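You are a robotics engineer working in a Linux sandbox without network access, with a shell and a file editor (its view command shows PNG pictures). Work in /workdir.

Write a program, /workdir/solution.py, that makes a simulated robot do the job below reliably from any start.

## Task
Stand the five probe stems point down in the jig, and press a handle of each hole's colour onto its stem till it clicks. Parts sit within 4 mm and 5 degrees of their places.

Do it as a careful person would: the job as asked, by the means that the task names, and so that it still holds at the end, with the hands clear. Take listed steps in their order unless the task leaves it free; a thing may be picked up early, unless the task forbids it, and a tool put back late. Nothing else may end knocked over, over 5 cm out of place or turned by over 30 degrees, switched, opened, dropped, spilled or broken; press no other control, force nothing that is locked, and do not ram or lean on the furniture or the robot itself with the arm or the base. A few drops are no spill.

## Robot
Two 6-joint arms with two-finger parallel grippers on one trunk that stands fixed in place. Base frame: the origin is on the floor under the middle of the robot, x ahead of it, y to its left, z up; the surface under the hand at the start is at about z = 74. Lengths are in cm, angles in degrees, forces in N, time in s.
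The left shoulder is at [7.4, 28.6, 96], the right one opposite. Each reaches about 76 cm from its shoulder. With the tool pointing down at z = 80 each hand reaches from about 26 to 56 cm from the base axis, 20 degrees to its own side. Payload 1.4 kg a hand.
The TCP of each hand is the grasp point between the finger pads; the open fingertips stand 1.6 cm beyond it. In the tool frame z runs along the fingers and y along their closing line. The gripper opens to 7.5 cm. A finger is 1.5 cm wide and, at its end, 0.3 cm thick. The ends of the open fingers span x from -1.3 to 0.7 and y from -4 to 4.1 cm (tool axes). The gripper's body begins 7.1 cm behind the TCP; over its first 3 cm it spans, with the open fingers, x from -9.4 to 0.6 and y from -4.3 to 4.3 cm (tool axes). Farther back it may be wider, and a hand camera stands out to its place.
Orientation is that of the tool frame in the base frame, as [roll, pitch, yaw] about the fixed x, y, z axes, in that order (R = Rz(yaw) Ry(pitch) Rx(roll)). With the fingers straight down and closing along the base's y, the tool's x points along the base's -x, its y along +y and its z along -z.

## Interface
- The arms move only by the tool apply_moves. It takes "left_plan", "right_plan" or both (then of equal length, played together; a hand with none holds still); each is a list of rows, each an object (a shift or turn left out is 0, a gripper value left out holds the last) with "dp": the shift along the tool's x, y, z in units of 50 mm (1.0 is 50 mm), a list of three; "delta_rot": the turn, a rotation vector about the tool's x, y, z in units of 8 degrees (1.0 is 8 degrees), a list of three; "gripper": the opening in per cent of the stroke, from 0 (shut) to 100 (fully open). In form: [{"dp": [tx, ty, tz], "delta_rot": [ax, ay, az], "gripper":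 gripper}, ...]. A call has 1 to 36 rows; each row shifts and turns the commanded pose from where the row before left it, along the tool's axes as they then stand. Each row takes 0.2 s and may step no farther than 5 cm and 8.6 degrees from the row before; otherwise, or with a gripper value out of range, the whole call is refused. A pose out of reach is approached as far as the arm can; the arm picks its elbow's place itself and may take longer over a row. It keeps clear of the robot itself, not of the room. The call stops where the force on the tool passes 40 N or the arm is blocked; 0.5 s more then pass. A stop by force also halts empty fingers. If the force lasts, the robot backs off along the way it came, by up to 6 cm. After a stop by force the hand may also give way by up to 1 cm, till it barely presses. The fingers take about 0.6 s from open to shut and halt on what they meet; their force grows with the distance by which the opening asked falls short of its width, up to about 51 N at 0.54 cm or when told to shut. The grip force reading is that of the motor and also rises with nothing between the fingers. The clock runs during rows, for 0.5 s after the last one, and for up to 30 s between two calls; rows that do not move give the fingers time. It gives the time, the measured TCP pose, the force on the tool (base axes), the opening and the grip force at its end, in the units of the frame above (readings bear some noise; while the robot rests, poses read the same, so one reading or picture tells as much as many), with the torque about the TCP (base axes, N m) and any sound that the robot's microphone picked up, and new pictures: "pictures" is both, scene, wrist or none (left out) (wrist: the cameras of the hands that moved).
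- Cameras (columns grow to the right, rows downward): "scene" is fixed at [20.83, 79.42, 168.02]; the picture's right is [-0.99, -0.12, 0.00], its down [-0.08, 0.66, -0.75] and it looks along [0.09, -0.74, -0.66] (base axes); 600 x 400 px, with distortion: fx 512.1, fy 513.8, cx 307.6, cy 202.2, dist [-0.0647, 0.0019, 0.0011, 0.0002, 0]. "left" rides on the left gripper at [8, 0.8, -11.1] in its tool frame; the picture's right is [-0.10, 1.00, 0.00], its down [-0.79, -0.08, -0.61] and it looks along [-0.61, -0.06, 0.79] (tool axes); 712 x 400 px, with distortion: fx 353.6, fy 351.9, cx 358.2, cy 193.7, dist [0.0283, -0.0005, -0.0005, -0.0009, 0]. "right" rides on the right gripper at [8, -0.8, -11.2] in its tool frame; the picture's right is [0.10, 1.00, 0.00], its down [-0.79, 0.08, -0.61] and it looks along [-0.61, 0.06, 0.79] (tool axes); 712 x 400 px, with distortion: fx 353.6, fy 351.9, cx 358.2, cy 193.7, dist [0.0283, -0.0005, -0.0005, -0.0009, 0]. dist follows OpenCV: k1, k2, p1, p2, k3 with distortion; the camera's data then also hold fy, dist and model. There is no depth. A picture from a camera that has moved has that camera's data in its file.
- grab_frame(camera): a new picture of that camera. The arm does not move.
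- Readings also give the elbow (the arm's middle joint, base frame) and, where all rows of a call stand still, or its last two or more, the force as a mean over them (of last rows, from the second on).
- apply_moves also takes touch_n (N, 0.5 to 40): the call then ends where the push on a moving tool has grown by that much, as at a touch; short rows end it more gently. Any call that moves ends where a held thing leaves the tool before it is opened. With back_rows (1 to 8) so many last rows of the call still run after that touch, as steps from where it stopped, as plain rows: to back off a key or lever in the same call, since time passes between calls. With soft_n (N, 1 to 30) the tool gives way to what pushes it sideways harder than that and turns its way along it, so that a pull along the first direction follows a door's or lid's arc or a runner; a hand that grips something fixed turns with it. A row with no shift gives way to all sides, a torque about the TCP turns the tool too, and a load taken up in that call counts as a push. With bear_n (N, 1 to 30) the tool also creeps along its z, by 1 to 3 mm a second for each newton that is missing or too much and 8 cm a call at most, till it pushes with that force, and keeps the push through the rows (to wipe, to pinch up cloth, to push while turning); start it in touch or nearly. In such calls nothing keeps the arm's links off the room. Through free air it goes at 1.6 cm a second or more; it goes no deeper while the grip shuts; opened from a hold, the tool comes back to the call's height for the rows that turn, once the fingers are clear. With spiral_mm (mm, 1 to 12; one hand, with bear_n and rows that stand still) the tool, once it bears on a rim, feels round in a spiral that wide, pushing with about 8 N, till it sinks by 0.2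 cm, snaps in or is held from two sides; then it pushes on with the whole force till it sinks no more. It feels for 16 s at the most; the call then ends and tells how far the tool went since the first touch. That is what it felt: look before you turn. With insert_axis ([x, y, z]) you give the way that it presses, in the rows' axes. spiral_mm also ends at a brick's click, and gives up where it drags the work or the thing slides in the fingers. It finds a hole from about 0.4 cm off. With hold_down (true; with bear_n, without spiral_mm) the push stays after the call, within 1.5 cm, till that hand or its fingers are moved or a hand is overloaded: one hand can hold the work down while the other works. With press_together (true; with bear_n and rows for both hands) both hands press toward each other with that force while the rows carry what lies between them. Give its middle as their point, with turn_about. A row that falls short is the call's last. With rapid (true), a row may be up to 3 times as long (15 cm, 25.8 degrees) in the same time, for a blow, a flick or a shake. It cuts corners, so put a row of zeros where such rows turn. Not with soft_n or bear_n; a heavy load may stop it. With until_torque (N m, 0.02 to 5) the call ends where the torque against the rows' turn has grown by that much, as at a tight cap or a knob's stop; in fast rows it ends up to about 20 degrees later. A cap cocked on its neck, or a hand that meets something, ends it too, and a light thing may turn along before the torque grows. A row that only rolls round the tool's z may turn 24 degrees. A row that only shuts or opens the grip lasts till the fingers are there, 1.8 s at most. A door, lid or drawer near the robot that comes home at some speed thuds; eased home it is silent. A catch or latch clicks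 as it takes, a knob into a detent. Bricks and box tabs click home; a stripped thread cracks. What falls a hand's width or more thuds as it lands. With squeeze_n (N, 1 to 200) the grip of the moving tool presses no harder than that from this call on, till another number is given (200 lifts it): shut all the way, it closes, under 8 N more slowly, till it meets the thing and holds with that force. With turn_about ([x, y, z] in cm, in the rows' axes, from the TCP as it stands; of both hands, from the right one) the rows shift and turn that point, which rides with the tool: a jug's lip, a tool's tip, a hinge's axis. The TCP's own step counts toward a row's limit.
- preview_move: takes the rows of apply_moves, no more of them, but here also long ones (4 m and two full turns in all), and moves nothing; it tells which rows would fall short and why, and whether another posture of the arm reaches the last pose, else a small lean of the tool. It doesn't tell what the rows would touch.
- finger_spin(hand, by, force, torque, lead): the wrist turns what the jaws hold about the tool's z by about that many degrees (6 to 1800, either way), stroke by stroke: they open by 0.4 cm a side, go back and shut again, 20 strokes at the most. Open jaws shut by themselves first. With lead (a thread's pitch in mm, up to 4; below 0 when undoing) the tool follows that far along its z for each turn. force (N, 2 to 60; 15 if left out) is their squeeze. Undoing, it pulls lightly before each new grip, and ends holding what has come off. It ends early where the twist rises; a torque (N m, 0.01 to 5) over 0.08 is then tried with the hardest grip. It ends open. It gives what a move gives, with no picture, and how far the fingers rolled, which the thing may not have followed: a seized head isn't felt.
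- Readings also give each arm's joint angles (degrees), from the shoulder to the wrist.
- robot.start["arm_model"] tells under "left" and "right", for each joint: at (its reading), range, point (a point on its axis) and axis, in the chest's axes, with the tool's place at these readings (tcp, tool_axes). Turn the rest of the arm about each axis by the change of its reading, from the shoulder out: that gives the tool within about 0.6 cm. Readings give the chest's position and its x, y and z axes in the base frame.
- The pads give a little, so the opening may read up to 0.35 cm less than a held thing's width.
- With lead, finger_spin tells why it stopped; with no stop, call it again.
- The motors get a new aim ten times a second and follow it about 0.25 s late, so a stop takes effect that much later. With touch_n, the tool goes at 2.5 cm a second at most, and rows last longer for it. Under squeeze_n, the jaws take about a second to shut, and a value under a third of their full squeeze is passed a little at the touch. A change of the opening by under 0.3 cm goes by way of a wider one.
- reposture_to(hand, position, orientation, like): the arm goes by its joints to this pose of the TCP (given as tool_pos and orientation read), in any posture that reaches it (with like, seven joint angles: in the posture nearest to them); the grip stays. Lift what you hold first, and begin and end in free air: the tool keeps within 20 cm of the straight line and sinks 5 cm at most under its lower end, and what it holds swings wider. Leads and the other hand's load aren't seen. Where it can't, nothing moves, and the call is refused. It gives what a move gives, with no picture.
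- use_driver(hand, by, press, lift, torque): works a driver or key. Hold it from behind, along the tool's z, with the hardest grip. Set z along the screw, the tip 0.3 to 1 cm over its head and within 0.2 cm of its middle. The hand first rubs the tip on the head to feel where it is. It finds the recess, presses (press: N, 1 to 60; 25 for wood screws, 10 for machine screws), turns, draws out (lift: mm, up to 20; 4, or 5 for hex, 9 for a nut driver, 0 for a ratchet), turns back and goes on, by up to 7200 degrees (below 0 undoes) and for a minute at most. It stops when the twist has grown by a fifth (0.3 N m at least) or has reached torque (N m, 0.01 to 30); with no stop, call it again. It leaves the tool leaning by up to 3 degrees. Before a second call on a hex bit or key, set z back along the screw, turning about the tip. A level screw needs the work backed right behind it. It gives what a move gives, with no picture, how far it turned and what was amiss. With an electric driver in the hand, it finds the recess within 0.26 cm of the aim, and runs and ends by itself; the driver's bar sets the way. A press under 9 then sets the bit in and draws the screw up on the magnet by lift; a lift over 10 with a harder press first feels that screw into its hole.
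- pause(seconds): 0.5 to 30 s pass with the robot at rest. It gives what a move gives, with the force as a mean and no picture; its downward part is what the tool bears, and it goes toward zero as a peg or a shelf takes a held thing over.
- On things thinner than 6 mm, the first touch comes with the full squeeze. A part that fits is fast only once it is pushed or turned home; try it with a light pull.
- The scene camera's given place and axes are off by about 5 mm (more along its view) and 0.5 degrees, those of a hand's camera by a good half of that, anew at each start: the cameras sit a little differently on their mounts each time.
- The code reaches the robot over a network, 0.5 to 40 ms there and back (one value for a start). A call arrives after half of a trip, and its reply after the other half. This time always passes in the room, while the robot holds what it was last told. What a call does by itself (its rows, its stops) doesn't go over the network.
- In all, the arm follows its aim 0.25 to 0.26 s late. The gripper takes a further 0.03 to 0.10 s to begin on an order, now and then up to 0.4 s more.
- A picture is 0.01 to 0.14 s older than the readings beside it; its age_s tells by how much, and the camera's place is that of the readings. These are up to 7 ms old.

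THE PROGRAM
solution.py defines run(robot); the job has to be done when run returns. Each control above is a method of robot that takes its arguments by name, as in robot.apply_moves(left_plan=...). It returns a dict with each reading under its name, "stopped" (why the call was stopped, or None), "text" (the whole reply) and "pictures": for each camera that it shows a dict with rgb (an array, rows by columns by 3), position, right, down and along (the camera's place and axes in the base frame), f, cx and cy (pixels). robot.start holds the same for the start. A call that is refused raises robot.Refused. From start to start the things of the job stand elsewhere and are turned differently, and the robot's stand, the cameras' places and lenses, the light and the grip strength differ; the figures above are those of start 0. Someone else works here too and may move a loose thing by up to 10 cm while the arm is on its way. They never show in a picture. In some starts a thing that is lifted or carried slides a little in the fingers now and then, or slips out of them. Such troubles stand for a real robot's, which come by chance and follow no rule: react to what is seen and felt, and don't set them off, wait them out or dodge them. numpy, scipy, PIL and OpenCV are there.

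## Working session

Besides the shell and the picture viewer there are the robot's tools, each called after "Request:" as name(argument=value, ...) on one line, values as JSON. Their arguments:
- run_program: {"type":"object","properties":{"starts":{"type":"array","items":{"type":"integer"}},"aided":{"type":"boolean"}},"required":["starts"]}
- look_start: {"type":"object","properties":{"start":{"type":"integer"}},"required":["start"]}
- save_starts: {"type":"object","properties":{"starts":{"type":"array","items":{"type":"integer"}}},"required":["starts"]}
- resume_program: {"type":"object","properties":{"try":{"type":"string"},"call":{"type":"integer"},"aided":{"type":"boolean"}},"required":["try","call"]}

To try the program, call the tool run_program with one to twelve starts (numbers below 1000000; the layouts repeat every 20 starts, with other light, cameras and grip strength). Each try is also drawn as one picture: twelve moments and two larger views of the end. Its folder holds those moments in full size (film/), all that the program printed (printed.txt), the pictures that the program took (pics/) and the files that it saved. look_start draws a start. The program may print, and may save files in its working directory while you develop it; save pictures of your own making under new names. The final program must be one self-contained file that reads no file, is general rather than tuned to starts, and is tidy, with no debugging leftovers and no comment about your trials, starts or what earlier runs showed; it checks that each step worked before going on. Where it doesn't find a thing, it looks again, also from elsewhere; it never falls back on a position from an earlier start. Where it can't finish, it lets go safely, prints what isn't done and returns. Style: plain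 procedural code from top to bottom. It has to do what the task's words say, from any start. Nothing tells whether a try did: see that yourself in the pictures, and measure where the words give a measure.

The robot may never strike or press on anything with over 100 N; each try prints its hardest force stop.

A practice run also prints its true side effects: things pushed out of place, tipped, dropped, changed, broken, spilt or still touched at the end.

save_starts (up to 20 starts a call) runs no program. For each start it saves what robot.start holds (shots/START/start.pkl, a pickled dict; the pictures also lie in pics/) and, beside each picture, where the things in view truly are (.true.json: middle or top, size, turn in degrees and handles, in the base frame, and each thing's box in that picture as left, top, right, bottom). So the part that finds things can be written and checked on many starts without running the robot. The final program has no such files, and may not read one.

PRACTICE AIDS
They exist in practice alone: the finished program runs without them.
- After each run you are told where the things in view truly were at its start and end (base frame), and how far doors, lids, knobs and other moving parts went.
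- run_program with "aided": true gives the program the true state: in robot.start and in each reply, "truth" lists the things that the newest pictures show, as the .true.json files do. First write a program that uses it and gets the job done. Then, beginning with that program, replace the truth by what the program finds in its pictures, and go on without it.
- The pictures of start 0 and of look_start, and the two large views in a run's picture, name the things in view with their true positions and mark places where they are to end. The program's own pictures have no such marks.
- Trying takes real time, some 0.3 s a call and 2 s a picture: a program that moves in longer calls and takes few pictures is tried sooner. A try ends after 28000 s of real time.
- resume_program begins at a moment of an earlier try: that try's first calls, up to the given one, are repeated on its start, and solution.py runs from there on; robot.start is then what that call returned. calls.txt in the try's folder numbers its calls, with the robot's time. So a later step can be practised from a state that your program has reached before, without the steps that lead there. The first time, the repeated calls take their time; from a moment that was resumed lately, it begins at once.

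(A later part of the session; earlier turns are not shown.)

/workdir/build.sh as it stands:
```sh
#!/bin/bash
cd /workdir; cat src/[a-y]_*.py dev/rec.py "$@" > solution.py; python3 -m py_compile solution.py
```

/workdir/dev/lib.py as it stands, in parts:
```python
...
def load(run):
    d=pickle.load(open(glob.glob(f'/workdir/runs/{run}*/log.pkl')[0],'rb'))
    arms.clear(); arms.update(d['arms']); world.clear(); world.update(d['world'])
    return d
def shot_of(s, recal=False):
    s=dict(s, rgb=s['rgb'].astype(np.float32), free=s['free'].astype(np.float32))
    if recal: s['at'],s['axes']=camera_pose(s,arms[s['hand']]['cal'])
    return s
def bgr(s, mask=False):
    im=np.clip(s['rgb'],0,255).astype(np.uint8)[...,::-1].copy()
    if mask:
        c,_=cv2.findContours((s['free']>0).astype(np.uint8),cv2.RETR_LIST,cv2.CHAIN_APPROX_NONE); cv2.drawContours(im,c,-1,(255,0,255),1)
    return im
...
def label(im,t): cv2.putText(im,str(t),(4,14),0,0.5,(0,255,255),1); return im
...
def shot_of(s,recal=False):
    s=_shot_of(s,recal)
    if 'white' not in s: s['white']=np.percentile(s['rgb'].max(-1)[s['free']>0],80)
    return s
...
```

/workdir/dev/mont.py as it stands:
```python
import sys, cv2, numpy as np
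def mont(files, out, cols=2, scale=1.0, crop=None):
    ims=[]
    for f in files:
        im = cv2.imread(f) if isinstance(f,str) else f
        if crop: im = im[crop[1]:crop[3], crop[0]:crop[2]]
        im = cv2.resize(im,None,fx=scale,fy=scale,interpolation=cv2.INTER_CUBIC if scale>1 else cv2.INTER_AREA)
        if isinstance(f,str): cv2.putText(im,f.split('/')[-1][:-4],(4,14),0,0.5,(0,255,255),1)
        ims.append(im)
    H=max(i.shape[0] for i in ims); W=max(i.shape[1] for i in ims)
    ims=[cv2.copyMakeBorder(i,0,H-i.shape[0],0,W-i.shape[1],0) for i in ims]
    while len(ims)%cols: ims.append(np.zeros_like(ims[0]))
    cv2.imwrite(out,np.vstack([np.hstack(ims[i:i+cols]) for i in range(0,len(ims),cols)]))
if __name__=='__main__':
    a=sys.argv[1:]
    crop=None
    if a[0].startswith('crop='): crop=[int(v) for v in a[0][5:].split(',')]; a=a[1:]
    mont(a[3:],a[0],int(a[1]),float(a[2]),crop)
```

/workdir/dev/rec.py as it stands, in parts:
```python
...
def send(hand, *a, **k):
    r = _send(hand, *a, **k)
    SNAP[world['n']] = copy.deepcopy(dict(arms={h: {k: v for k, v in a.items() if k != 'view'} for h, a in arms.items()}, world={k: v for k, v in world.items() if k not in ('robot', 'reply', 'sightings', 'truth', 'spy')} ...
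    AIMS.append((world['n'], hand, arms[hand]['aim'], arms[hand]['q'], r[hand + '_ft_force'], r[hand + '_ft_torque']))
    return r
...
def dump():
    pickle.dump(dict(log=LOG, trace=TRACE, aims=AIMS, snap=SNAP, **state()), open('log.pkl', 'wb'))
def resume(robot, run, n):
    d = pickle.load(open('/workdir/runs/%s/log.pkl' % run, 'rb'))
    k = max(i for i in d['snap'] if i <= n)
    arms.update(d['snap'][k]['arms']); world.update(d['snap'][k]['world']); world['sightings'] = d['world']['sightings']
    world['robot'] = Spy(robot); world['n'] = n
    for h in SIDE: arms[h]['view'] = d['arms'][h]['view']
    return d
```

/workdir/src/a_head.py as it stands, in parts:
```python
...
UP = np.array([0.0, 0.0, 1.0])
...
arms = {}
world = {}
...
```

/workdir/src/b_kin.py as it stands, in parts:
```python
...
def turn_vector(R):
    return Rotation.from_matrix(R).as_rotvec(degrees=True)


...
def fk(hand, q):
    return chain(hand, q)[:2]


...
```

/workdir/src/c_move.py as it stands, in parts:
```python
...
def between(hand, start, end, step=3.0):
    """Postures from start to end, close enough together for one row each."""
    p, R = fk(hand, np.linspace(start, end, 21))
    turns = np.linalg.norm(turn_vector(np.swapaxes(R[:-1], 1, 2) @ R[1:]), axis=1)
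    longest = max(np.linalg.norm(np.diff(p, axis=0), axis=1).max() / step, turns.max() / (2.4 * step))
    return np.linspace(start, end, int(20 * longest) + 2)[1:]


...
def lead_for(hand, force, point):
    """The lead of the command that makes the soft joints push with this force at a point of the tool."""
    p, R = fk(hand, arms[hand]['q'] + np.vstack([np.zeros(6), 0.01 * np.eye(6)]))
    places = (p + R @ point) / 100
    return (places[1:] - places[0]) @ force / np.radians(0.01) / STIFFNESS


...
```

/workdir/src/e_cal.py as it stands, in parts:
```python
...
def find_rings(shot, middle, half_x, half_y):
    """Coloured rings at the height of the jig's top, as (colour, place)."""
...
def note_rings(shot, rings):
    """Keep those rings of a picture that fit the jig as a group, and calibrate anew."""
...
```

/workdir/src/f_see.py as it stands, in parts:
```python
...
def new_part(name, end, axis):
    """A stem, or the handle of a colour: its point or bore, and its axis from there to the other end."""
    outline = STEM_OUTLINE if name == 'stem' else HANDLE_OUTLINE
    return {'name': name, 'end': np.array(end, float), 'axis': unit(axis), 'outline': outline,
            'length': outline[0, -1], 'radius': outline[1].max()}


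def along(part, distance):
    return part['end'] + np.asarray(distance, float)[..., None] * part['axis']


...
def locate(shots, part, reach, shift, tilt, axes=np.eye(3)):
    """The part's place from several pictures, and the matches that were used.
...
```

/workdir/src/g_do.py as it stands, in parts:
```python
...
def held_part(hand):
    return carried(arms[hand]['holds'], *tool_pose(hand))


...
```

Request:
resume_program(try="018_start0", call=316, aided=true)

```text
start 0: the program ran to its end; ended at 504 s after 131 calls; force stops 0; side effects: pg green is still touched; picture: runs/020_start0/film.png
truly, at the start (base frame, cm): probe stem middle [23.5, -21.4, 76.6], turned 90.0 degrees; probe stem middle [27.1, -21.6, 76.6], turned 90.0 degrees; probe stem middle [30.7, -21.8, 76.6], turned 90.0 degrees; probe stem middle [34.3, -21.4, 76.6], turned 90.0 degrees; probe stem middle [37.9, -21.6, 76.6], turned 90.0 degrees; red handle middle [36.0, 5.2, 75.7], turned 102.0 degrees; yellow handle middle [29.2, 2.9, 75.7], turned 102.0 degrees; green handle middle [39.4, 6.4, 75.7], turned 102.0 degrees; blue handle middle [25.8, 1.8, 75.7], turned 102.0 degrees; black handle middle [32.6, 4.1, 75.7], turned 102.0 degrees; handle board middle [32.6, 4.1, 74.5], turned -71.0 degrees; red hose plug middle [25.2, 14.9, 74.7], turned 90.0 degrees; blue hose plug middle [33.8, 14.9, 74.7], turned 90.0 degrees; stem rest middle [30.7, -21.6, 75.4], turned -90.0 degrees; yellow hose plug middle [29.5, 18.9, 74.7], turned 90.0 degrees; green hose plug middle [38.1, 18.9, 74.7], turned 90.0 degrees
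truly, at the end (base frame, cm): probe stem middle [47.9, -10.1, 84.9], turned -154.0 degrees; red handle middle [36.0, 5.2, 75.7], turned 102.0 degrees; yellow handle middle [29.2, 2.9, 75.7], turned 103.0 degrees; green handle middle [47.3, -10.1, 99.9], turned -158.0 degrees; blue handle middle [25.8, 1.7, 75.7], turned 103.0 degrees; black handle middle [32.6, 4.0, 75.7], turned 103.0 degrees; leaflet middle [69.1, -14.6, 87.3], turned -103.0 degrees; handle board middle [32.6, 4.1, 74.5], turned -71.0 degrees; stem rest middle [30.6, -21.6, 75.4], turned -90.0 degrees; blue hose plug middle [33.8, 14.9, 74.7], turned 90.0 degrees; green hose plug middle [38.1, 18.9, 74.7], turned 90.0 degrees; yellow hose plug middle [29.5, 18.9, 74.7], turned 90.0 degrees; red hose plug middle [25.2, 14.9, 74.7], turned 90.0 degrees; hose chart middle [68.9, 35.0, 87.3], turned -90.0 degrees
7 -0.35] F [-0.3 -0.1  3.2] stem [47.9, -10.0, 84.9] t1 handle [47.4, -9.5, 99.1] t4
   deep 0.11 off [-0.08 -0.43] F [ 1.7 -0.5  3.3] stem [47.9, -10.0, 84.9] t1 handle [47.4, -9.7, 98.4] t4
   deep 0.47 off [ 0.01 -0.37] F [ 0.4 -0.5  4.1] stem [47.9, -10.0, 84.9] t1 handle [47.4, -9.6, 98.0] t4
   deep 0.51 off [ 0.02 -0.34] F [ 0.9 -0.7  3.7] stem [47.9, -10.0, 84.9] t1 handle [47.4, -9.6, 98.0] t4
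OFF (0.5, 0) top [-0.22  0.63 15.44] stem [47.9, -10.0, 84.9] t1 handle [48.0, -9.2, 100.0] t3
   deep -0.94 off [ 0.51 -0.01] F [0.2 0.1 2.3] stem [47.9, -10.0, 84.9] t1 handle [48.0, -9.2, 99.5] t3
   deep -0.22 off [ 0.38 -0.08] F [ 0.1 -0.3  2.9] stem [47.9, -10.0, 84.9] t1 handle [47.8, -9.3, 98.7] t3
   deep 0.37 off [ 0.44 -0.01] F [ 0.3 -0.8  4.3] stem [47.9, -10.0, 84.9] t1 handle [47.9, -9.2, 98.2] t3
   deep 0.38 off [0.58 0.11] F [ 0.4 -0.4  4.7] stem [47.9, -9.9, 84.9] t1 handle [48.0, -9.2, 98.2] t4
OFF (0, 0.55) top [-0.21  0.63 15.44] stem [47.9, -10.0, 84.9] t1 handle [47.4, -8.7, 100.1] t3
   deep -0.23 off [-0.21  0.42] F [ 0.1 -0.7  3.8] stem [47.9, -10.0, 84.9] t1 handle [47.3, -8.7, 98.8] t4
   deep 0.46 off [-0.15  0.46] F [-0.4  0.3  3.5] stem [47.9, -10.0, 84.9] t1 handle [47.3, -8.7, 98.1] t4
   deep 1.09 off [-0.04  0.51] F [0.7 0.5 3.1] stem [47.9, -10.0, 84.9] t1 handle [47.4, -8.6, 97.4] t4
   deep 0.81 off [0.01 0.53] F [ 3.8  2.5 -2.4] stem [47.9, -10.0, 84.9] t1 handle [47.4, -8.6, 97.7] t3
OFF (-0.65, 0) top [-0.25  0.64 15.43] stem [47.9, -10.0, 84.9] t1 handle [46.8, -9.2, 100.0] t3
   deep -1.04 off [-0.62  0.06] F [ 0.5 -0.8  3.8] stem [47.9, -10.0, 84.9] t1 handle [46.8, -9.2, 99.5] t3
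   deep -0.41 off [-0.71  0.04] F [ 0.7 -0.5  3.8] stem [47.9, -10.0, 84.9] t1 handle [46.7, -9.2, 98.9] t3
   deep 0.38 off [-0.66  0.08] F [-0.1  0.   3.2] stem [47.9, -10.1, 84.9] t1 handle [46.8, -9.2, 98.1] t3
   deep 1.11 off [-0.67 -0.06] F [-0.9  0.7  3.8] stem [47.9, -10.1, 84.9] t1 handle [46.8, -9.2, 97.4] t3
OFF (0, -0.8) top [-0.18  0.58 15.48] stem [47.9, -10.1, 84.9] t1 handle [47.5, -10.0, 100.1] t3
   deep -0.94 off [ 0.04 -0.78] F [0.3 1.1 3.3] stem [47.9, -10.1, 84.9] t1 handle [47.5, -10.0, 99.5] t3
   deep -0.33 off [-0.03 -0.86] F [-0.4  0.2  4.4] stem [47.9, -10.1, 84.9] t1 handle [47.5, -10.1, 98.9] t4
   deep 0.33 off [-0.02 -0.85] F [-0.2 -0.3  3.3] stem [47.9, -10.1, 84.9] t1 handle [47.5, -10.0, 98.2] t4
   deep 0.94 off [ 0.03 -0.79] F [-0.5  2.1  3.7] stem [47.9, -10.1, 84.9] t1 handle [47.6, -10.0, 97.6] t3
```

```bash
cd /workdir && sed 's/np.float32//g' runs/020_start0/printed.txt | cut -c1-250 | head -22; cd dev; python3 - <<'E'
from lib import *
d=load('020'); print(len(d['log']))
ims=[]
for i in range(0,25):
    s=shot_of(d['log'][i]); im=bgr(s)[0:130,250:470]
    ims.append(label(cv2.resize(im,None,fx=1.5,fy=1.5,interpolation=cv2.INTER_CUBIC),i))
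mont(ims,'/workdir/v/a.png',5,1)
E
```

```text
OFF (0.25, 0) top [-0.09  0.26 15.29] stem [47.9, -10.0, 84.9] t1 handle [47.9, -9.6, 99.9] t4
   deep -0.47 off [-0.07 -0.17] F [ 1.1 -1.   3.8] stem [47.9, -10.0, 84.9] t1 handle [47.6, -9.8, 98.9] t4
   deep 0.69 off [ 0.07 -0.09] F [-0.6  0.   3.8] stem [47.9, -9.9, 84.9] t1 handle [47.7, -9.7, 97.7] t4
   deep 1.04 off [ 0.08 -0.16] F [ 0.5 -2.1  4.5] stem [47.9, -10.0, 84.9] t1 handle [47.7, -9.8, 97.3] t4
   deep 1.07 off [ 0.07 -0.13] F [-1.8 -2.4  2. ] stem [47.9, -10.0, 84.9] t1 handle [47.7, -9.8, 97.3] t4
OFF (0, 0.3) top [-0.25  0.47 15.35] stem [47.9, -10.0, 84.9] t1 handle [47.4, -9.1, 100.0] t4
   deep -0.34 off [-0.19  0.19] F [ 0.7 -1.3  2.8] stem [47.9, -10.0, 84.9] t1 handle [47.3, -9.2, 98.8] t4
   deep 0.28 off [-0.08  0.25] F [ 1.4 -0.6  3.8] stem [47.9, -10.0, 84.9] t1 handle [47.4, -9.1, 98.2] t4
   deep 0.31 off [0.08 0.34] F [0.9 1.  4.2] stem [48.0, -9.9, 84.9] t1 handle [47.5, -9.1, 98.1] t4
   deep 0.31 off [0.1  0.34] F [-3.4 -2.   1.5] stem [48.0, -9.9, 84.9] t1 handle [47.5, -9.1, 98.1] t4
OFF (-0.35, 0) top [-0.21  0.54 15.43] stem [47.9, -10.0, 84.9] t1 handle [47.0, -9.2, 99.9] t4
   deep -0.74 off [-0.58 -0.08] F [-0.8  1.1  3.6] stem [47.9, -10.0, 84.9] t1 handle [46.9, -9.3, 99.3] t4
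   deep 0.01 off [-0.41 -0.  ] F [-1.5 -0.7  3.6] stem [47.9, -10.0, 84.9] t1 handle [47.1, -9.2, 98.5] t4
   deep 0.38 off [-0.36  0.03] F [-0.5  0.1  4.1] stem [47.9, -10.0, 84.9] t1 handle [47.1, -9.2, 98.1] t4
   deep 0.38 off [-0.2  -0.05] F [ 0.3 -0.5  4.3] stem [48.0, -10.0, 84.9] t0 handle [47.2, -9.3, 98.1] t4
OFF (0, -0.4) top [-0.26  0.62 15.4 ] stem [47.9, -10.0, 84.9] t1 handle [47.3, -9.6, 99.9] t4
   deep -0.64 off [-0.07 -0.35] F [-0.3 -0.1  3.2] stem [47.9, -10.0, 84.9] t1 handle [47.4, -9.5, 99.1] t4
   deep 0.11 off [-0.08 -0.43] F [ 1.7 -0.5  3.3] stem [47.9, -10.0, 84.9] t1 handle [47.4, -9.7, 98.4] t4
   deep 0.47 off [ 0.01 -0.37] F [ 0.4 -0.5  4.1] stem [47.9, -10.0, 84.9] t1 handle [47.4, -9.6, 98.0] t4
   deep 0.51 off [ 0.02 -0.34] F [ 0.9 -0.7  3.7] stem [47.9, -10.0, 84.9] t1 handle [47.4, -9.6, 98.0] t4
OFF (0.5, 0) top [-0.22  0.63 15.44] stem [47.9, -10.0, 84.9] t1 handle [48.0, -9.2, 100.0] t3
   deep -0.94 off [ 0.51 -0.01] F [0.2 0.1 2.3] stem [47.9, -10.0, 84.9] t1 handle [48.0, -9.2, 99.5] t3
40
```

View /workdir/v/a.png

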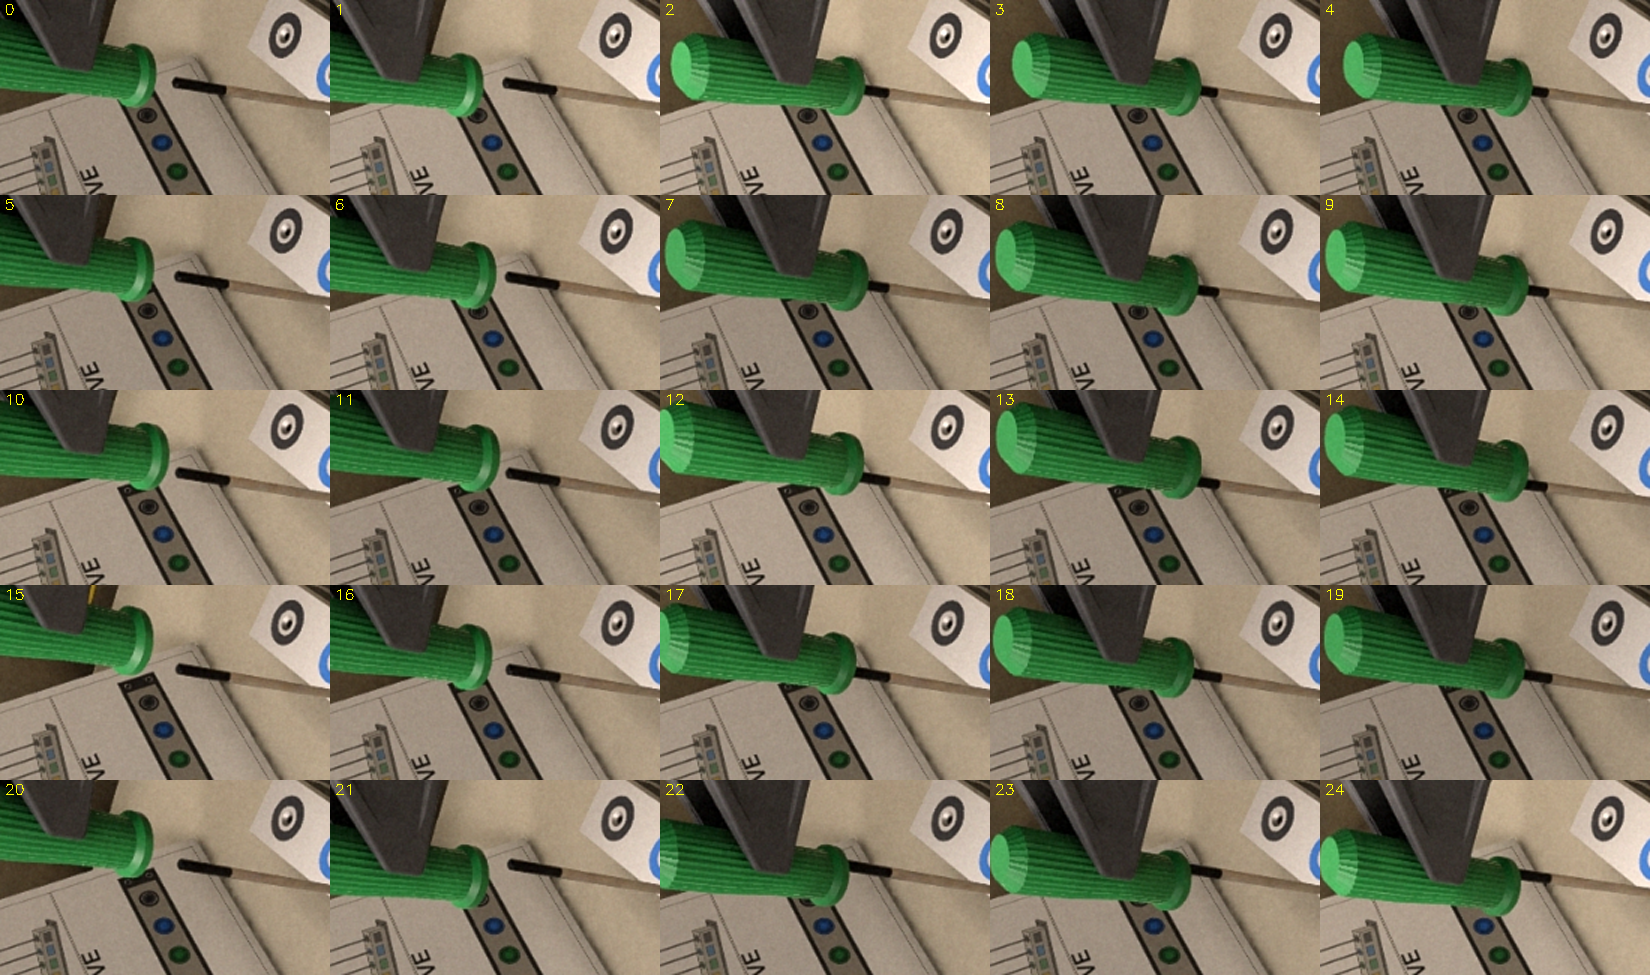

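```bash
cd /workdir/dev; cat > t14.py <<'E'
from lib import *
d=load('018')
print('jig',world['jig'], 'cal', arms['left']['cal'], arms['right']['cal'])
hole=world['holes'][2]
def report():
    for i in (6,8):
        s=shot_of(d['log'][i],True)
        places={h['colour']:h['at'] for h in world['holes']}
        print(i,s['at'],s['q'],[(n,(at-places[n])[:2]) for n,at in find_rings(s,world['jig'],5,14)])
        st,ms=locate([s],new_part('stem',hole['at']-4.45*UP,UP),(0.6,0.5,3),(0.01,0.01,0.01),(2,2,2))
        print('  top',along(st,19.9)-hole['at'],st['end']-hole['at'])
report()
s=shot_of(d['log'][8],True)
note_rings(s,find_rings(s,world['jig'],5,14))
print('jig',world['jig'], 'cal', arms['left']['cal'])
report()
E
python3 t14.py
```

```text
jig [ 47.43 -10.68  79.36  88.8 ] cal [ 1.11 -0.26 -0.18 -0.65  0.86  1.6   0.45  0.27  0.73  2.31  0.36 -0.31  0.22 -0.07 -0.46  0.05] [-1.48 -0.13 -0.21  1.79 -1.45 -0.72  0.59  0.32  1.02  1.79  0.1   0.16  0.24  0.21 -0.01 -0.05]
6 [ 41.3    4.52 107.38] [19.54 45.39 61.49 42.36 38.59 61.31] [('yellow', array([-0.  ,  0.18])), ('red', array([-0.01,  0.15])), ('black', array([0.04, 0.29])), ('blue', array([0.02, 0.25])), ('green', array([0.01, 0.21]))]
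  top [-0.2   0.5  15.44] [ 0.2  -0.5  -4.44]
8 [ 41.29   4.49 107.45] [19.58 45.54 61.3  42.32 38.51 61.34] [('yellow', array([0.05, 0.15])), ('black', array([0.09, 0.22])), ('blue', array([0.07, 0.19])), ('red', array([0.03, 0.13])), ('green', array([0.06, 0.17]))]
  top [-0.21  0.42 15.44] [ 0.21 -0.42 -4.44]
jig [ 47.42 -10.67  79.37  88.86] cal [ 1.12 -0.3  -0.15 -0.61  0.86  1.65  0.43  0.27  0.73  2.2   0.34 -0.31  0.24 -0.07 -0.43  0.05]
6 [ 41.29   4.51 107.42] [19.54 45.39 61.49 42.36 38.59 61.31] [('black', array([-0.  ,  0.22])), ('yellow', array([-0.02,  0.13])), ('blue', array([-0.01,  0.18])), ('red', array([-0.03,  0.1 ])), ('green', array([-0.02,  0.15]))]
  top [-0.18  0.45 15.44] [ 0.17 -0.46 -4.44]
8 [ 41.28   4.47 107.48] [19.58 45.54 61.3  42.32 38.51 61.34] [('yellow', array([0.02, 0.1 ])), ('red', array([0.02, 0.09])), ('black', array([0.05, 0.14])), ('blue', array([0.04, 0.12])), ('green', array([0.03, 0.11]))]
  top [-0.18  0.38 15.44] [ 0.18 -0.38 -4.44]
```

```bash
cd /workdir && cat > dev/e11.py <<'E'
def run(robot):
    try:
        resume(robot, '018_start0', 341)
        hand = 'right'; arm = arms[hand]; end = arm['holds']['end']
        def rep(tag, r):
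            p0, R0 = fk(hand, arm['q']); p1, R1 = fk(hand, want)
            print(tag, 'lead', want - arm['q'], 'dist %.1f ang %.1f' % (np.linalg.norm(p1 - p0), np.linalg.norm(turn_vector(R0.T @ R1))), 'F', arm['force'], r['stopped'], 'z %.2f' % held_part(hand)['end'][2])
        q0 = arm['q'].copy()
        for rest, step in ((1, 1.5), (0, 1.5), (0, 3.0), (1, 0.5)):
            print('rest', rest, 'step', step)
            for f in (4, 6, 8, 9, 10, 11, 12, 14, 16):
                want = q0 + lead_for(hand, -f * UP, end)
                r = send(hand, between(hand, arm['aim'], want, step), rest)
                rep(f, r)
                if r['stopped']: break
            send(hand, between(hand, arm['aim'], q0, 1.5))
        for f in (10, 13, 16):
            want = q0 + lead_for(hand, -f * UP, end)
            r = send(hand, between(hand, arm['aim'], want, 3.0), 0); rep('once %d' % f, r)
            send(hand, between(hand, arm['aim'], q0, 1.5))
    finally:
        dump()
E
./build.sh dev/x.py dev/e11.py
```

```text
(no output)
```

Request:
resume_program(try="018_start0", call=341, aided=true)

```text
start 0: the program ran to its end; ended at 453 s after 33 calls; force stops 0; side effects: pg green is still touched; picture: runs/021_start0/film.png
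truly, at the start (base frame, cm): probe stem middle [23.5, -21.4, 76.6], turned 90.0 degrees; probe stem middle [27.1, -21.6, 76.6], turned 90.0 degrees; probe stem middle [30.7, -21.8, 76.6], turned 90.0 degrees; probe stem middle [34.3, -21.4, 76.6], turned 90.0 degrees; probe stem middle [37.9, -21.6, 76.6], turned 90.0 degrees; red handle middle [36.0, 5.2, 75.7], turned 102.0 degrees; yellow handle middle [29.2, 2.9, 75.7], turned 102.0 degrees; green handle middle [39.4, 6.4, 75.7], turned 102.0 degrees; blue handle middle [25.8, 1.8, 75.7], turned 102.0 degrees; black handle middle [32.6, 4.1, 75.7], turned 102.0 degrees; handle board middle [32.6, 4.1, 74.5], turned -71.0 degrees; red hose plug middle [25.2, 14.9, 74.7], turned 90.0 degrees; blue hose plug middle [33.8, 14.9, 74.7], turned 90.0 degrees; stem rest middle [30.7, -21.6, 75.4], turned -90.0 degrees; yellow hose plug middle [29.5, 18.9, 74.7], turned 90.0 degrees; green hose plug middle [38.1, 18.9, 74.7], turned 90.0 degrees
truly, at the end (base frame, cm): probe stem middle [47.8, -9.9, 84.9], turned -152.0 degrees; probe stem middle [37.8, -21.6, 76.6], turned 23.0 degrees; red handle middle [36.0, 5.2, 75.7], turned 102.0 degrees; yellow handle middle [29.2, 2.9, 75.7], turned 103.0 degrees; green handle middle [47.5, -9.8, 95.7], turned -157.0 degrees; blue handle middle [25.8, 1.7, 75.7], turned 103.0 degrees; black handle middle [32.6, 4.0, 75.7], turned 103.0 degrees; leaflet middle [69.1, -14.6, 87.3], turned -103.0 degrees; stem rest middle [30.6, -21.6, 75.4], turned -90.0 degrees; handle board middle [32.6, 4.1, 74.5], turned -71.0 degrees; blue hose plug middle [33.8, 14.9, 74.7], turned 90.0 degrees; green hose plug middle [38.1, 18.9, 74.7], turned 90.0 degrees; yellow hose plug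 middle [29.5, 18.9, 74.7], turned 90.0 degrees; red hose plug middle [25.2, 14.9, 74.7], turned 90.0 degrees; hose chart middle [68.9, 35.0, 87.3], turned -90.0 degrees
 ang 22.7 F [ 0.2 -1.2  1.1] stopped in row 1 (right hand): the arm was blocked; the commanded pose is now the measured one z 91.89
rest 0 step 3.0
4 lead [-0.04  1.2   0.87  5.93  0.29 -0.57] dist 4.0 ang 8.1 F [-1.2 -1.9  4.2] None z 91.85
6 lead [-0.06  1.88  1.4   8.63  0.39 -0.65] dist 6.0 ang 12.0 F [-1.3 -0.8  5. ] None z 91.74
8 lead [-0.02  2.47  1.94 11.19  0.43 -0.73] dist 7.9 ang 15.8 F [-1.  -0.7  9.2] None z 91.57
9 lead [-0.11  2.67  2.22 12.53  0.34 -0.73] dist 8.8 ang 17.6 F [-0.3 -0.4  9.4] None z 91.46
   STOP 360 stopped in row 1 (right hand): the arm was blocked; the commanded pose is now the measured one
10 lead [ 0.04  3.06  2.52 14.99  0.41 -0.48] dist 10.3 ang 20.7 F [-0.2 -0.4  0.9] stopped in row 1 (right hand): the arm was blocked; the commanded pose is now the measured one z 91.87
rest 1 step 0.5
4 lead [ 0.15  1.2   0.97  5.83  0.48 -0.57] dist 4.0 ang 8.1 F [ 0.6 -0.2  3. ] None z 91.87
6 lead [ 0.    1.87  1.42  8.63  0.44 -0.65] dist 6.0 ang 12.0 F [ 0.7 -1.1  5.6] None z 91.75
8 lead [ 0.    2.38  1.94 11.28  0.46 -0.71] dist 7.8 ang 15.7 F [0.4 0.5 6.7] None z 91.56
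9 lead [ 0.    2.75  2.24 12.43  0.46 -0.72] dist 8.8 ang 17.6 F [-0.8 -0.8  7.6] None z 91.45
10 lead [-0.    2.94  2.46 14.06  0.45 -0.74] dist 9.8 ang 19.6 F [-0.2  0.6  9.3] None z 91.39
   STOP 367 stopped in row 4 (right hand): the arm was blocked; the commanded pose is now the measured one
11 lead [ 0.07  3.43  2.8  16.39  0.44 -0.49] dist 11.3 ang 22.7 F [-1.3  0.3  1.3] stopped in row 4 (right hand): the arm was blocked; the commanded pose is now the measured one z 91.88
   STOP 369 stopped in row 4 (right hand): the arm was blocked; the commanded pose is now the measured one
once 10 lead [ 0.11  3.24  2.58 14.74  0.42 -0.48] dist 10.3 ang 20.7 F [-1.   0.1  1.2] stopped in row 4 (right hand): the arm was blocked; the commanded pose is now the measured one z 91.93
   STOP 371 stopped in row 5 (right hand): the arm was blocked; the commanded pose is now the measured one
once 13 lead [ 0.15  4.22  3.51 18.8   0.59 -0.49] dist 13.4 ang 26.6 F [-0.4  0.1 -0.3] stopped in row 5 (right hand): the arm was blocked; the commanded pose is now the measured one z 91.87
   STOP 373 stopped in row 6 (right hand): the arm was blocked; the commanded pose is now the measured one
once 16 lead [-0.08  5.62  3.83 23.27  0.39 -0.56] dist 16.3 ang 32.8 F [ 0.3 -1.   2.2] stopped in row 6 (right hand): the arm was blocked; the commanded pose is now the measured one z 91.87
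```

```bash
cd /workdir && sed 's/np.float32//g' runs/021_start0/printed.txt | cut -c1-200 | head -22; cd dev; python3 - <<'E'
from lib import *
for run in ('010','011','012','013'):
    try: d=load(run)
    except Exception as e: print(run,e); continue
    out=[]
    for n,h,aim,q,F,T in d.get('aims',[]):
        p0,R0=fk(h,q); p1,R1=fk(h,aim)
        out.append((round(float(np.linalg.norm(p1-p0)),1),round(float(np.linalg.norm(turn_vector(R0.T@R1))),1),n,F))
    print(run,sorted(out)[-3:])
E
```

```text
rest 1 step 1.5
4 lead [ 0.17  1.41  0.91  5.56  0.4  -0.49] dist 4.0 ang 8.0 F [1.5 2.8 3.7] None z 91.80
6 lead [ 0.17  2.01  1.31  8.58  0.51 -0.57] dist 6.0 ang 12.0 F [2.6 2.  3.9] None z 91.71
8 lead [ 0.03  2.55  1.88 11.17  0.49 -0.67] dist 7.9 ang 15.7 F [1.1 0.8 7.9] None z 91.60
9 lead [ 0.05  2.82  2.1  12.5   0.5  -0.67] dist 8.8 ang 17.6 F [0.7 0.6 7.9] None z 91.48
10 lead [ 0.17  3.12  2.35 13.88  0.73 -0.7 ] dist 9.7 ang 19.5 F [-0.9  1.6 11.8] None z 91.43
   STOP 347 stopped in row 2 (right hand): the arm was blocked; the commanded pose is now the measured one
11 lead [ 0.05  3.56  2.73 16.23  0.42 -0.44] dist 11.3 ang 22.6 F [-0.6  0.3  1.1] stopped in row 2 (right hand): the arm was blocked; the commanded pose is now the measured one z 91.86
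rest 0 step 1.5
4 lead [ 0.21  1.35  0.9   5.64  0.54 -0.55] dist 4.0 ang 8.0 F [-0.4 -0.8  3.3] None z 91.80
6 lead [ 0.08  1.92  1.4   8.59  0.52 -0.6 ] dist 6.0 ang 12.0 F [-0.4  1.   4.5] None z 91.77
8 lead [ 0.03  2.53  1.91 11.17  0.39 -0.69] dist 7.9 ang 15.7 F [-1.  -0.3  9. ] None z 91.60
9 lead [-0.02  2.86  2.18 12.38  0.54 -0.7 ] dist 8.8 ang 17.6 F [ 0.9 -0.2  9.3] None z 91.50
10 lead [-0.14  3.06  2.43 13.88  0.51 -0.78] dist 9.7 ang 19.5 F [-0.8 -1.4 11.6] None z 91.41
   STOP 354 stopped in row 1 (right hand): the arm was blocked; the commanded pose is now the measured one
11 lead [-0.06  3.46  2.75 16.41  0.32 -0.48] dist 11.3 ang 22.7 F [ 0.2 -1.2  1.1] stopped in row 1 (right hand): the arm was blocked; the commanded pose is now the measured one z 91.89
rest 0 step 3.0
4 lead [-0.04  1.2   0.87  5.93  0.29 -0.57] dist 4.0 ang 8.1 F [-1.2 -1.9  4.2] None z 91.85
6 lead [-0.06  1.88  1.4   8.63  0.39 -0.65] dist 6.0 ang 12.0 F [-1.3 -0.8  5. ] None z 91.74
8 lead [-0.02  2.47  1.94 11.19  0.43 -0.73] dist 7.9 ang 15.8 F [-1.  -0.7  9.2] None z 91.57
9 lead [-0.11  2.67  2.22 12.53  0.34 -0.73] dist 8.8 ang 17.6 F [-0.3 -0.4  9.4] None z 91.46
   STOP 360 stopped in row 1 (right hand): the arm was blocked; the commanded pose is now the measured one
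010 [(1.6, 3.1, 91, [-0.4, 0.1, 1.1]), (1.7, 15.2, 97, [0.5, 2.4, 1.9]), (1.8, 2.8, 88, [-4.1, -0.5, 7.5])]
011 list index out of range
012 [(6.7, 11.1, 158, [3.9, 3.4, -13.3]), (6.8, 10.6, 156, [8.2, 5.3, -17.3]), (6.9, 11.0, 157, [5.2, 3.3, -15.0])]
013 [(10.5, 20.2, 274, [-3.1, -0.2, 13.4]), (11.2, 21.3, 276, [-4.6, -2.0, 13.6]), (11.4, 21.6, 275, [-2.7, -0.2, 15.7])]
```

```bash
cd /workdir/dev; python3 - <<'E'
from lib import *
d=load('020')
A=[a for a in d['aims'] if a[1]=='right']
for (n0,_,a0,q0,*_),(n,_,a,q,*_) in list(zip(A,A[1:]))[:48]:
    print(n,'daim',a-a0,'dq',q-q0,'lead',a-q)
E
```

```text
319 daim [ 0.07  0.13  0.11 -0.01  0.16  0.98] dq [ 0.01  0.1  -0.    0.11  0.01  0.07] lead [ 0.23  0.83 -1.06  0.49  0.48  0.47]
321 daim [ 0.07  1.37  2.23 -3.21  0.13  0.14] dq [ 0.03  1.07  1.32 -1.7  -0.06  0.13] lead [ 0.26  1.13 -0.15 -1.02  0.66  0.49]
322 daim [ 0.03  2.74  0.87 -3.74  0.13  0.06] dq [-0.    2.99  0.52 -3.38  0.    0.02] lead [ 0.29  0.89  0.2  -1.38  0.79  0.53]
324 daim [ 0.03  1.66  0.57 -2.82  0.13  0.05] dq [ 0.08  1.48  0.71 -2.88  0.47  0.04] lead [ 0.25  1.07  0.05 -1.32  0.44  0.54]
326 daim [-0.04  0.18 -1.    0.06 -1.08  0.01] dq [-0.02  0.1   0.05 -0.18 -0.22  0.09] lead [ 0.23  1.15 -0.99 -1.09 -0.42  0.46]
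328 daim [-0.1  -8.88 -2.43 10.99 -0.28 -0.08] dq [-0.14 -6.99 -2.31  9.56 -0.53 -0.01] lead [ 0.27 -0.74 -1.1   0.34 -0.17  0.38]
330 daim [ 1.31  2.45  0.   -2.44  2.14 -0.08] dq [ 1.19  1.39  0.03 -1.57  1.19 -0.01] lead [ 0.39  0.32 -1.13 -0.53  0.79  0.31]
331 daim [ 0.25 -1.4  -0.03  0.05  0.6  -0.08] dq [ 0.49 -0.11 -0.09  0.04  1.08 -0.  ] lead [ 0.15 -0.98 -1.07 -0.52  0.31  0.23]
332 daim [-0.69 -0.33  0.06  0.05 -1.14 -0.08] dq [-0.28  0.01  0.01 -0.1  -0.29 -0.07] lead [-0.25 -1.31 -1.02 -0.36 -0.55  0.21]
333 daim [-0.26 -0.33  0.05  0.11 -0.36 -0.08] dq [-0.14 -0.39  0.03  0.03 -0.45  0.01] lead [-0.37 -1.25 -0.99 -0.28 -0.46  0.12]
334 daim [-0.07  0.05  0.03  0.11  0.09 -0.08] dq [ 0.   -0.04 -0.02  0.06 -0.1   0.01] lead [-0.44 -1.16 -0.95 -0.23 -0.27  0.03]
335 daim [-0.07  0.09  0.05  0.11  0.81 -0.08] dq [-0.22 -0.02  0.03 -0.12 -0.02 -0.02] lead [-0.3  -1.05 -0.93  0.01  0.56 -0.03]
336 daim [ 0.74  0.11  0.02  0.84  0.21 -0.08] dq [ 0.38 -0.06 -0.02  0.06  0.38  0.01] lead [ 0.06 -0.89 -0.89  0.79  0.38 -0.13]
337 daim [ 0.02  1.8   0.04  0.15 -0.02 -0.08] dq [-0.13  0.09  0.    0.24 -0.23  0.04] lead [ 0.22  0.82 -0.86  0.69  0.6  -0.25]
338 daim [ 0.02  0.16  0.04 -0.04  0.05 -0.08] dq [ 0.09  0.01 -0.03  0.13  0.09  0.01] lead [ 0.15  0.98 -0.79  0.53  0.56 -0.35]
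340 daim [ 0.02  1.51  1.92 -3.29  0.05 -0.08] dq [ 0.1   1.7   0.96 -1.81  0.2  -0.16] lead [ 0.07  0.78  0.17 -0.96  0.41 -0.27]
341 daim [-0.03  2.54  0.97 -4.08 -0.08 -0.02] dq [-0.11  2.54  0.96 -4.53 -0.12  0.  ] lead [ 0.15  0.78  0.18 -0.5   0.45 -0.29]
343 daim [-0.03  1.56  0.47 -1.76 -0.08 -0.02] dq [-0.05  1.52  0.37 -3.14  0.13  0.02] lead [ 0.17  0.82  0.27  0.88  0.23 -0.33]
345 daim [-0.03  0.09 -0.99  1.52 -0.09 -0.02] dq [ 0.05  0.03 -0.04  0.01  0.05 -0.01] lead [ 0.09  0.88 -0.68  2.39  0.09 -0.34]
347 daim [-0.07 -9.54 -3.65 12.92 -0.62 -0.02] dq [-0.08 -8.01 -2.83 14.33 -0.33  0.02] lead [ 0.1  -0.66 -1.5   0.98 -0.2  -0.37]
349 daim [-0.52  2.72  3.4  -6.5  -0.06 -0.02] dq [-0.16  1.19  1.84 -4.21 -0.18 -0.06] lead [-0.26  0.87  0.06 -1.3  -0.08 -0.33]
350 daim [-0.03  0.22 -1.   -0.72  0.12  0.01] dq [-0.07  0.02 -0.09 -0.23 -0.08  0.04] lead [-0.21  1.07 -0.85 -1.79  0.12 -0.36]
351 daim [ 0.05  0.2  -0.35 -0.49  0.43  0.01] dq [ 0.1   0.21  0.02 -0.96  0.29 -0.07] lead [-0.27  1.07 -1.22 -1.32  0.26 -0.29]
352 daim [ 0.05 -0.01 -0.37  2.49  0.07  0.04] dq [ 0.22  0.13 -0.08  0.15  0.22  0.08] lead [-0.44  0.93 -1.51  1.02  0.1  -0.33]
353 daim [-0.01 -1.82 -0.29  0.44 -0.61  0.04] dq [-0.13 -0.1  -0.54  0.81 -0.13 -0.08] lead [-0.33 -0.78 -1.26  0.65 -0.38 -0.21]
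354 daim [-0.01 -0.13  2.01 -1.72 -0.16  0.04] dq [ 0.05 -0.02  0.24  0.03  0.05  0.01] lead [-0.39 -0.89  0.52 -1.1  -0.58 -0.19]
355 daim [-0.01 -0.11  0.02 -0.4  -0.16  0.04] dq [-0.14 -0.39  0.2   0.05 -0.34  0.03] lead [-0.26 -0.61  0.33 -1.56 -0.4  -0.19]
356 daim [-0.01  1.64 -1.02 -0.46  0.1   0.04] dq [ 0.03  0.11  0.03 -0.38  0.02 -0.04] lead [-0.3   0.92 -0.72 -1.64 -0.31 -0.11]
357 daim [-0.01  0.27 -0.22 -0.2   0.1   0.04] dq [-0.03  0.31 -0.07 -0.39 -0.03  0.04] lead [-0.28  0.87 -0.88 -1.45 -0.18 -0.11]
359 daim [-0.01  1.31  1.8  -1.74  0.11  0.04] dq [-0.02  1.09  1.04 -2.02 -0.02  0.02] lead [-0.28  1.09 -0.12 -1.16 -0.05 -0.1 ]
360 daim [-0.01  2.02  0.05 -2.17  0.53  0.04] dq [-0.06  1.87 -0.01 -1.49 -0.05  0.01] lead [-0.23  1.24 -0.06 -1.85  0.54 -0.07]
362 daim [ 0.03  2.    1.22 -3.13  0.19  0.04] dq [ 0.    1.86  0.8  -3.62 -0.01 -0.01] lead [-0.2   1.38  0.36 -1.35  0.73 -0.03]
364 daim [ 0.03  0.89  0.08 -0.47  0.19  0.04] dq [ 0.14  0.64  0.   -1.11  0.63  0.  ] lead [-0.31  1.63  0.44 -0.72  0.29  0.  ]
366 daim [ -0.21 -10.05  -4.33  13.4   -1.16   0.04] dq [-0.25 -7.72 -2.25 11.31 -0.63 -0.07] lead [-0.27 -0.7  -1.65  1.38 -0.24  0.11]
368 daim [-0.77  3.8   0.07 -4.89 -0.79  0.04] dq [-0.84  2.25 -0.64 -1.73 -0.84  0.03] lead [-0.2   0.85 -0.93 -1.79 -0.19  0.12]
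369 daim [ 0.1   0.2   2.15 -1.21  0.7   0.04] dq [-0.01  0.57  0.64 -1.81 -0.12  0.  ] lead [-0.08  0.48  0.58 -1.19  0.63  0.15]
370 daim [ 0.12 -1.6   0.08  2.49  0.28  0.04] dq [ 0.04 -0.05  0.15  0.6   0.15  0.04] lead [-0.   -1.07  0.51  0.7   0.77  0.15]
371 daim [ 0.12 -0.37 -0.07  0.12  0.28  0.04] dq [ 0.02 -0.72  0.    0.57  0.32  0.03] lead [ 0.09 -0.72  0.43  0.24  0.73  0.16]
372 daim [ 0.12  1.77 -0.07 -1.4  -0.03  0.04] dq [ 0.11  0.06  0.13 -0.05  0.01 -0.01] lead [ 0.11  1.    0.23 -1.1   0.7   0.2 ]
373 daim [ 0.12  0.3  -0.93 -0.45 -0.03  0.04] dq [-0.08  0.26 -0.05 -0.08 -0.08 -0.  ] lead [ 0.3   1.04 -0.65 -1.48  0.74  0.24]
374 daim [ 0.12  0.09 -0.15 -0.44 -0.03  0.04] dq [ 0.18  0.2  -0.   -0.2   0.18 -0.  ] lead [ 0.24  0.93 -0.79 -1.72  0.53  0.28]
375 daim [ 0.11 -0.11 -0.15 -0.25 -1.01  0.04] dq [ 0.07  0.15 -0.02 -0.61 -0.24 -0.01] lead [ 0.28  0.68 -0.92 -1.36 -0.25  0.33]
376 daim [ 0.04 -1.68 -0.13  2.42 -0.06  0.04] dq [-0.01 -0.19 -0.07  0.62 -0.1   0.02] lead [ 0.33 -0.82 -0.98  0.44 -0.2   0.35]
377 daim [ 0.04 -0.17 -0.06 -1.28  0.04  0.04] dq [-0.01 -0.26  0.03 -0.11 -0.32 -0.05] lead [ 0.38 -0.72 -1.07 -0.73  0.16  0.44]
379 daim [ 0.04  2.92  2.05 -2.06  0.55  0.04] dq [ 0.    1.67  0.48 -1.7   0.01  0.09] lead [ 0.43  0.53  0.5  -1.08  0.7   0.39]
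380 daim [ 0.04  2.13  0.75 -3.13  0.36  0.02] dq [ 0.13  1.86  0.81 -2.81  0.63 -0.02] lead [ 0.34  0.8   0.43 -1.41  0.44  0.42]
382 daim [-0.07  1.93  0.59 -2.79 -0.11  0.02] dq [-0.    1.59  0.45 -2.64 -0.11  0.01] lead [ 0.27  1.13  0.58 -1.56  0.44  0.43]
384 daim [-0.07  0.82  0.22 -0.77 -0.11  0.02] dq [ 0.05  0.74  0.41 -1.82  0.14 -0.01] lead [ 0.15  1.21  0.39 -0.51  0.18  0.46]
```

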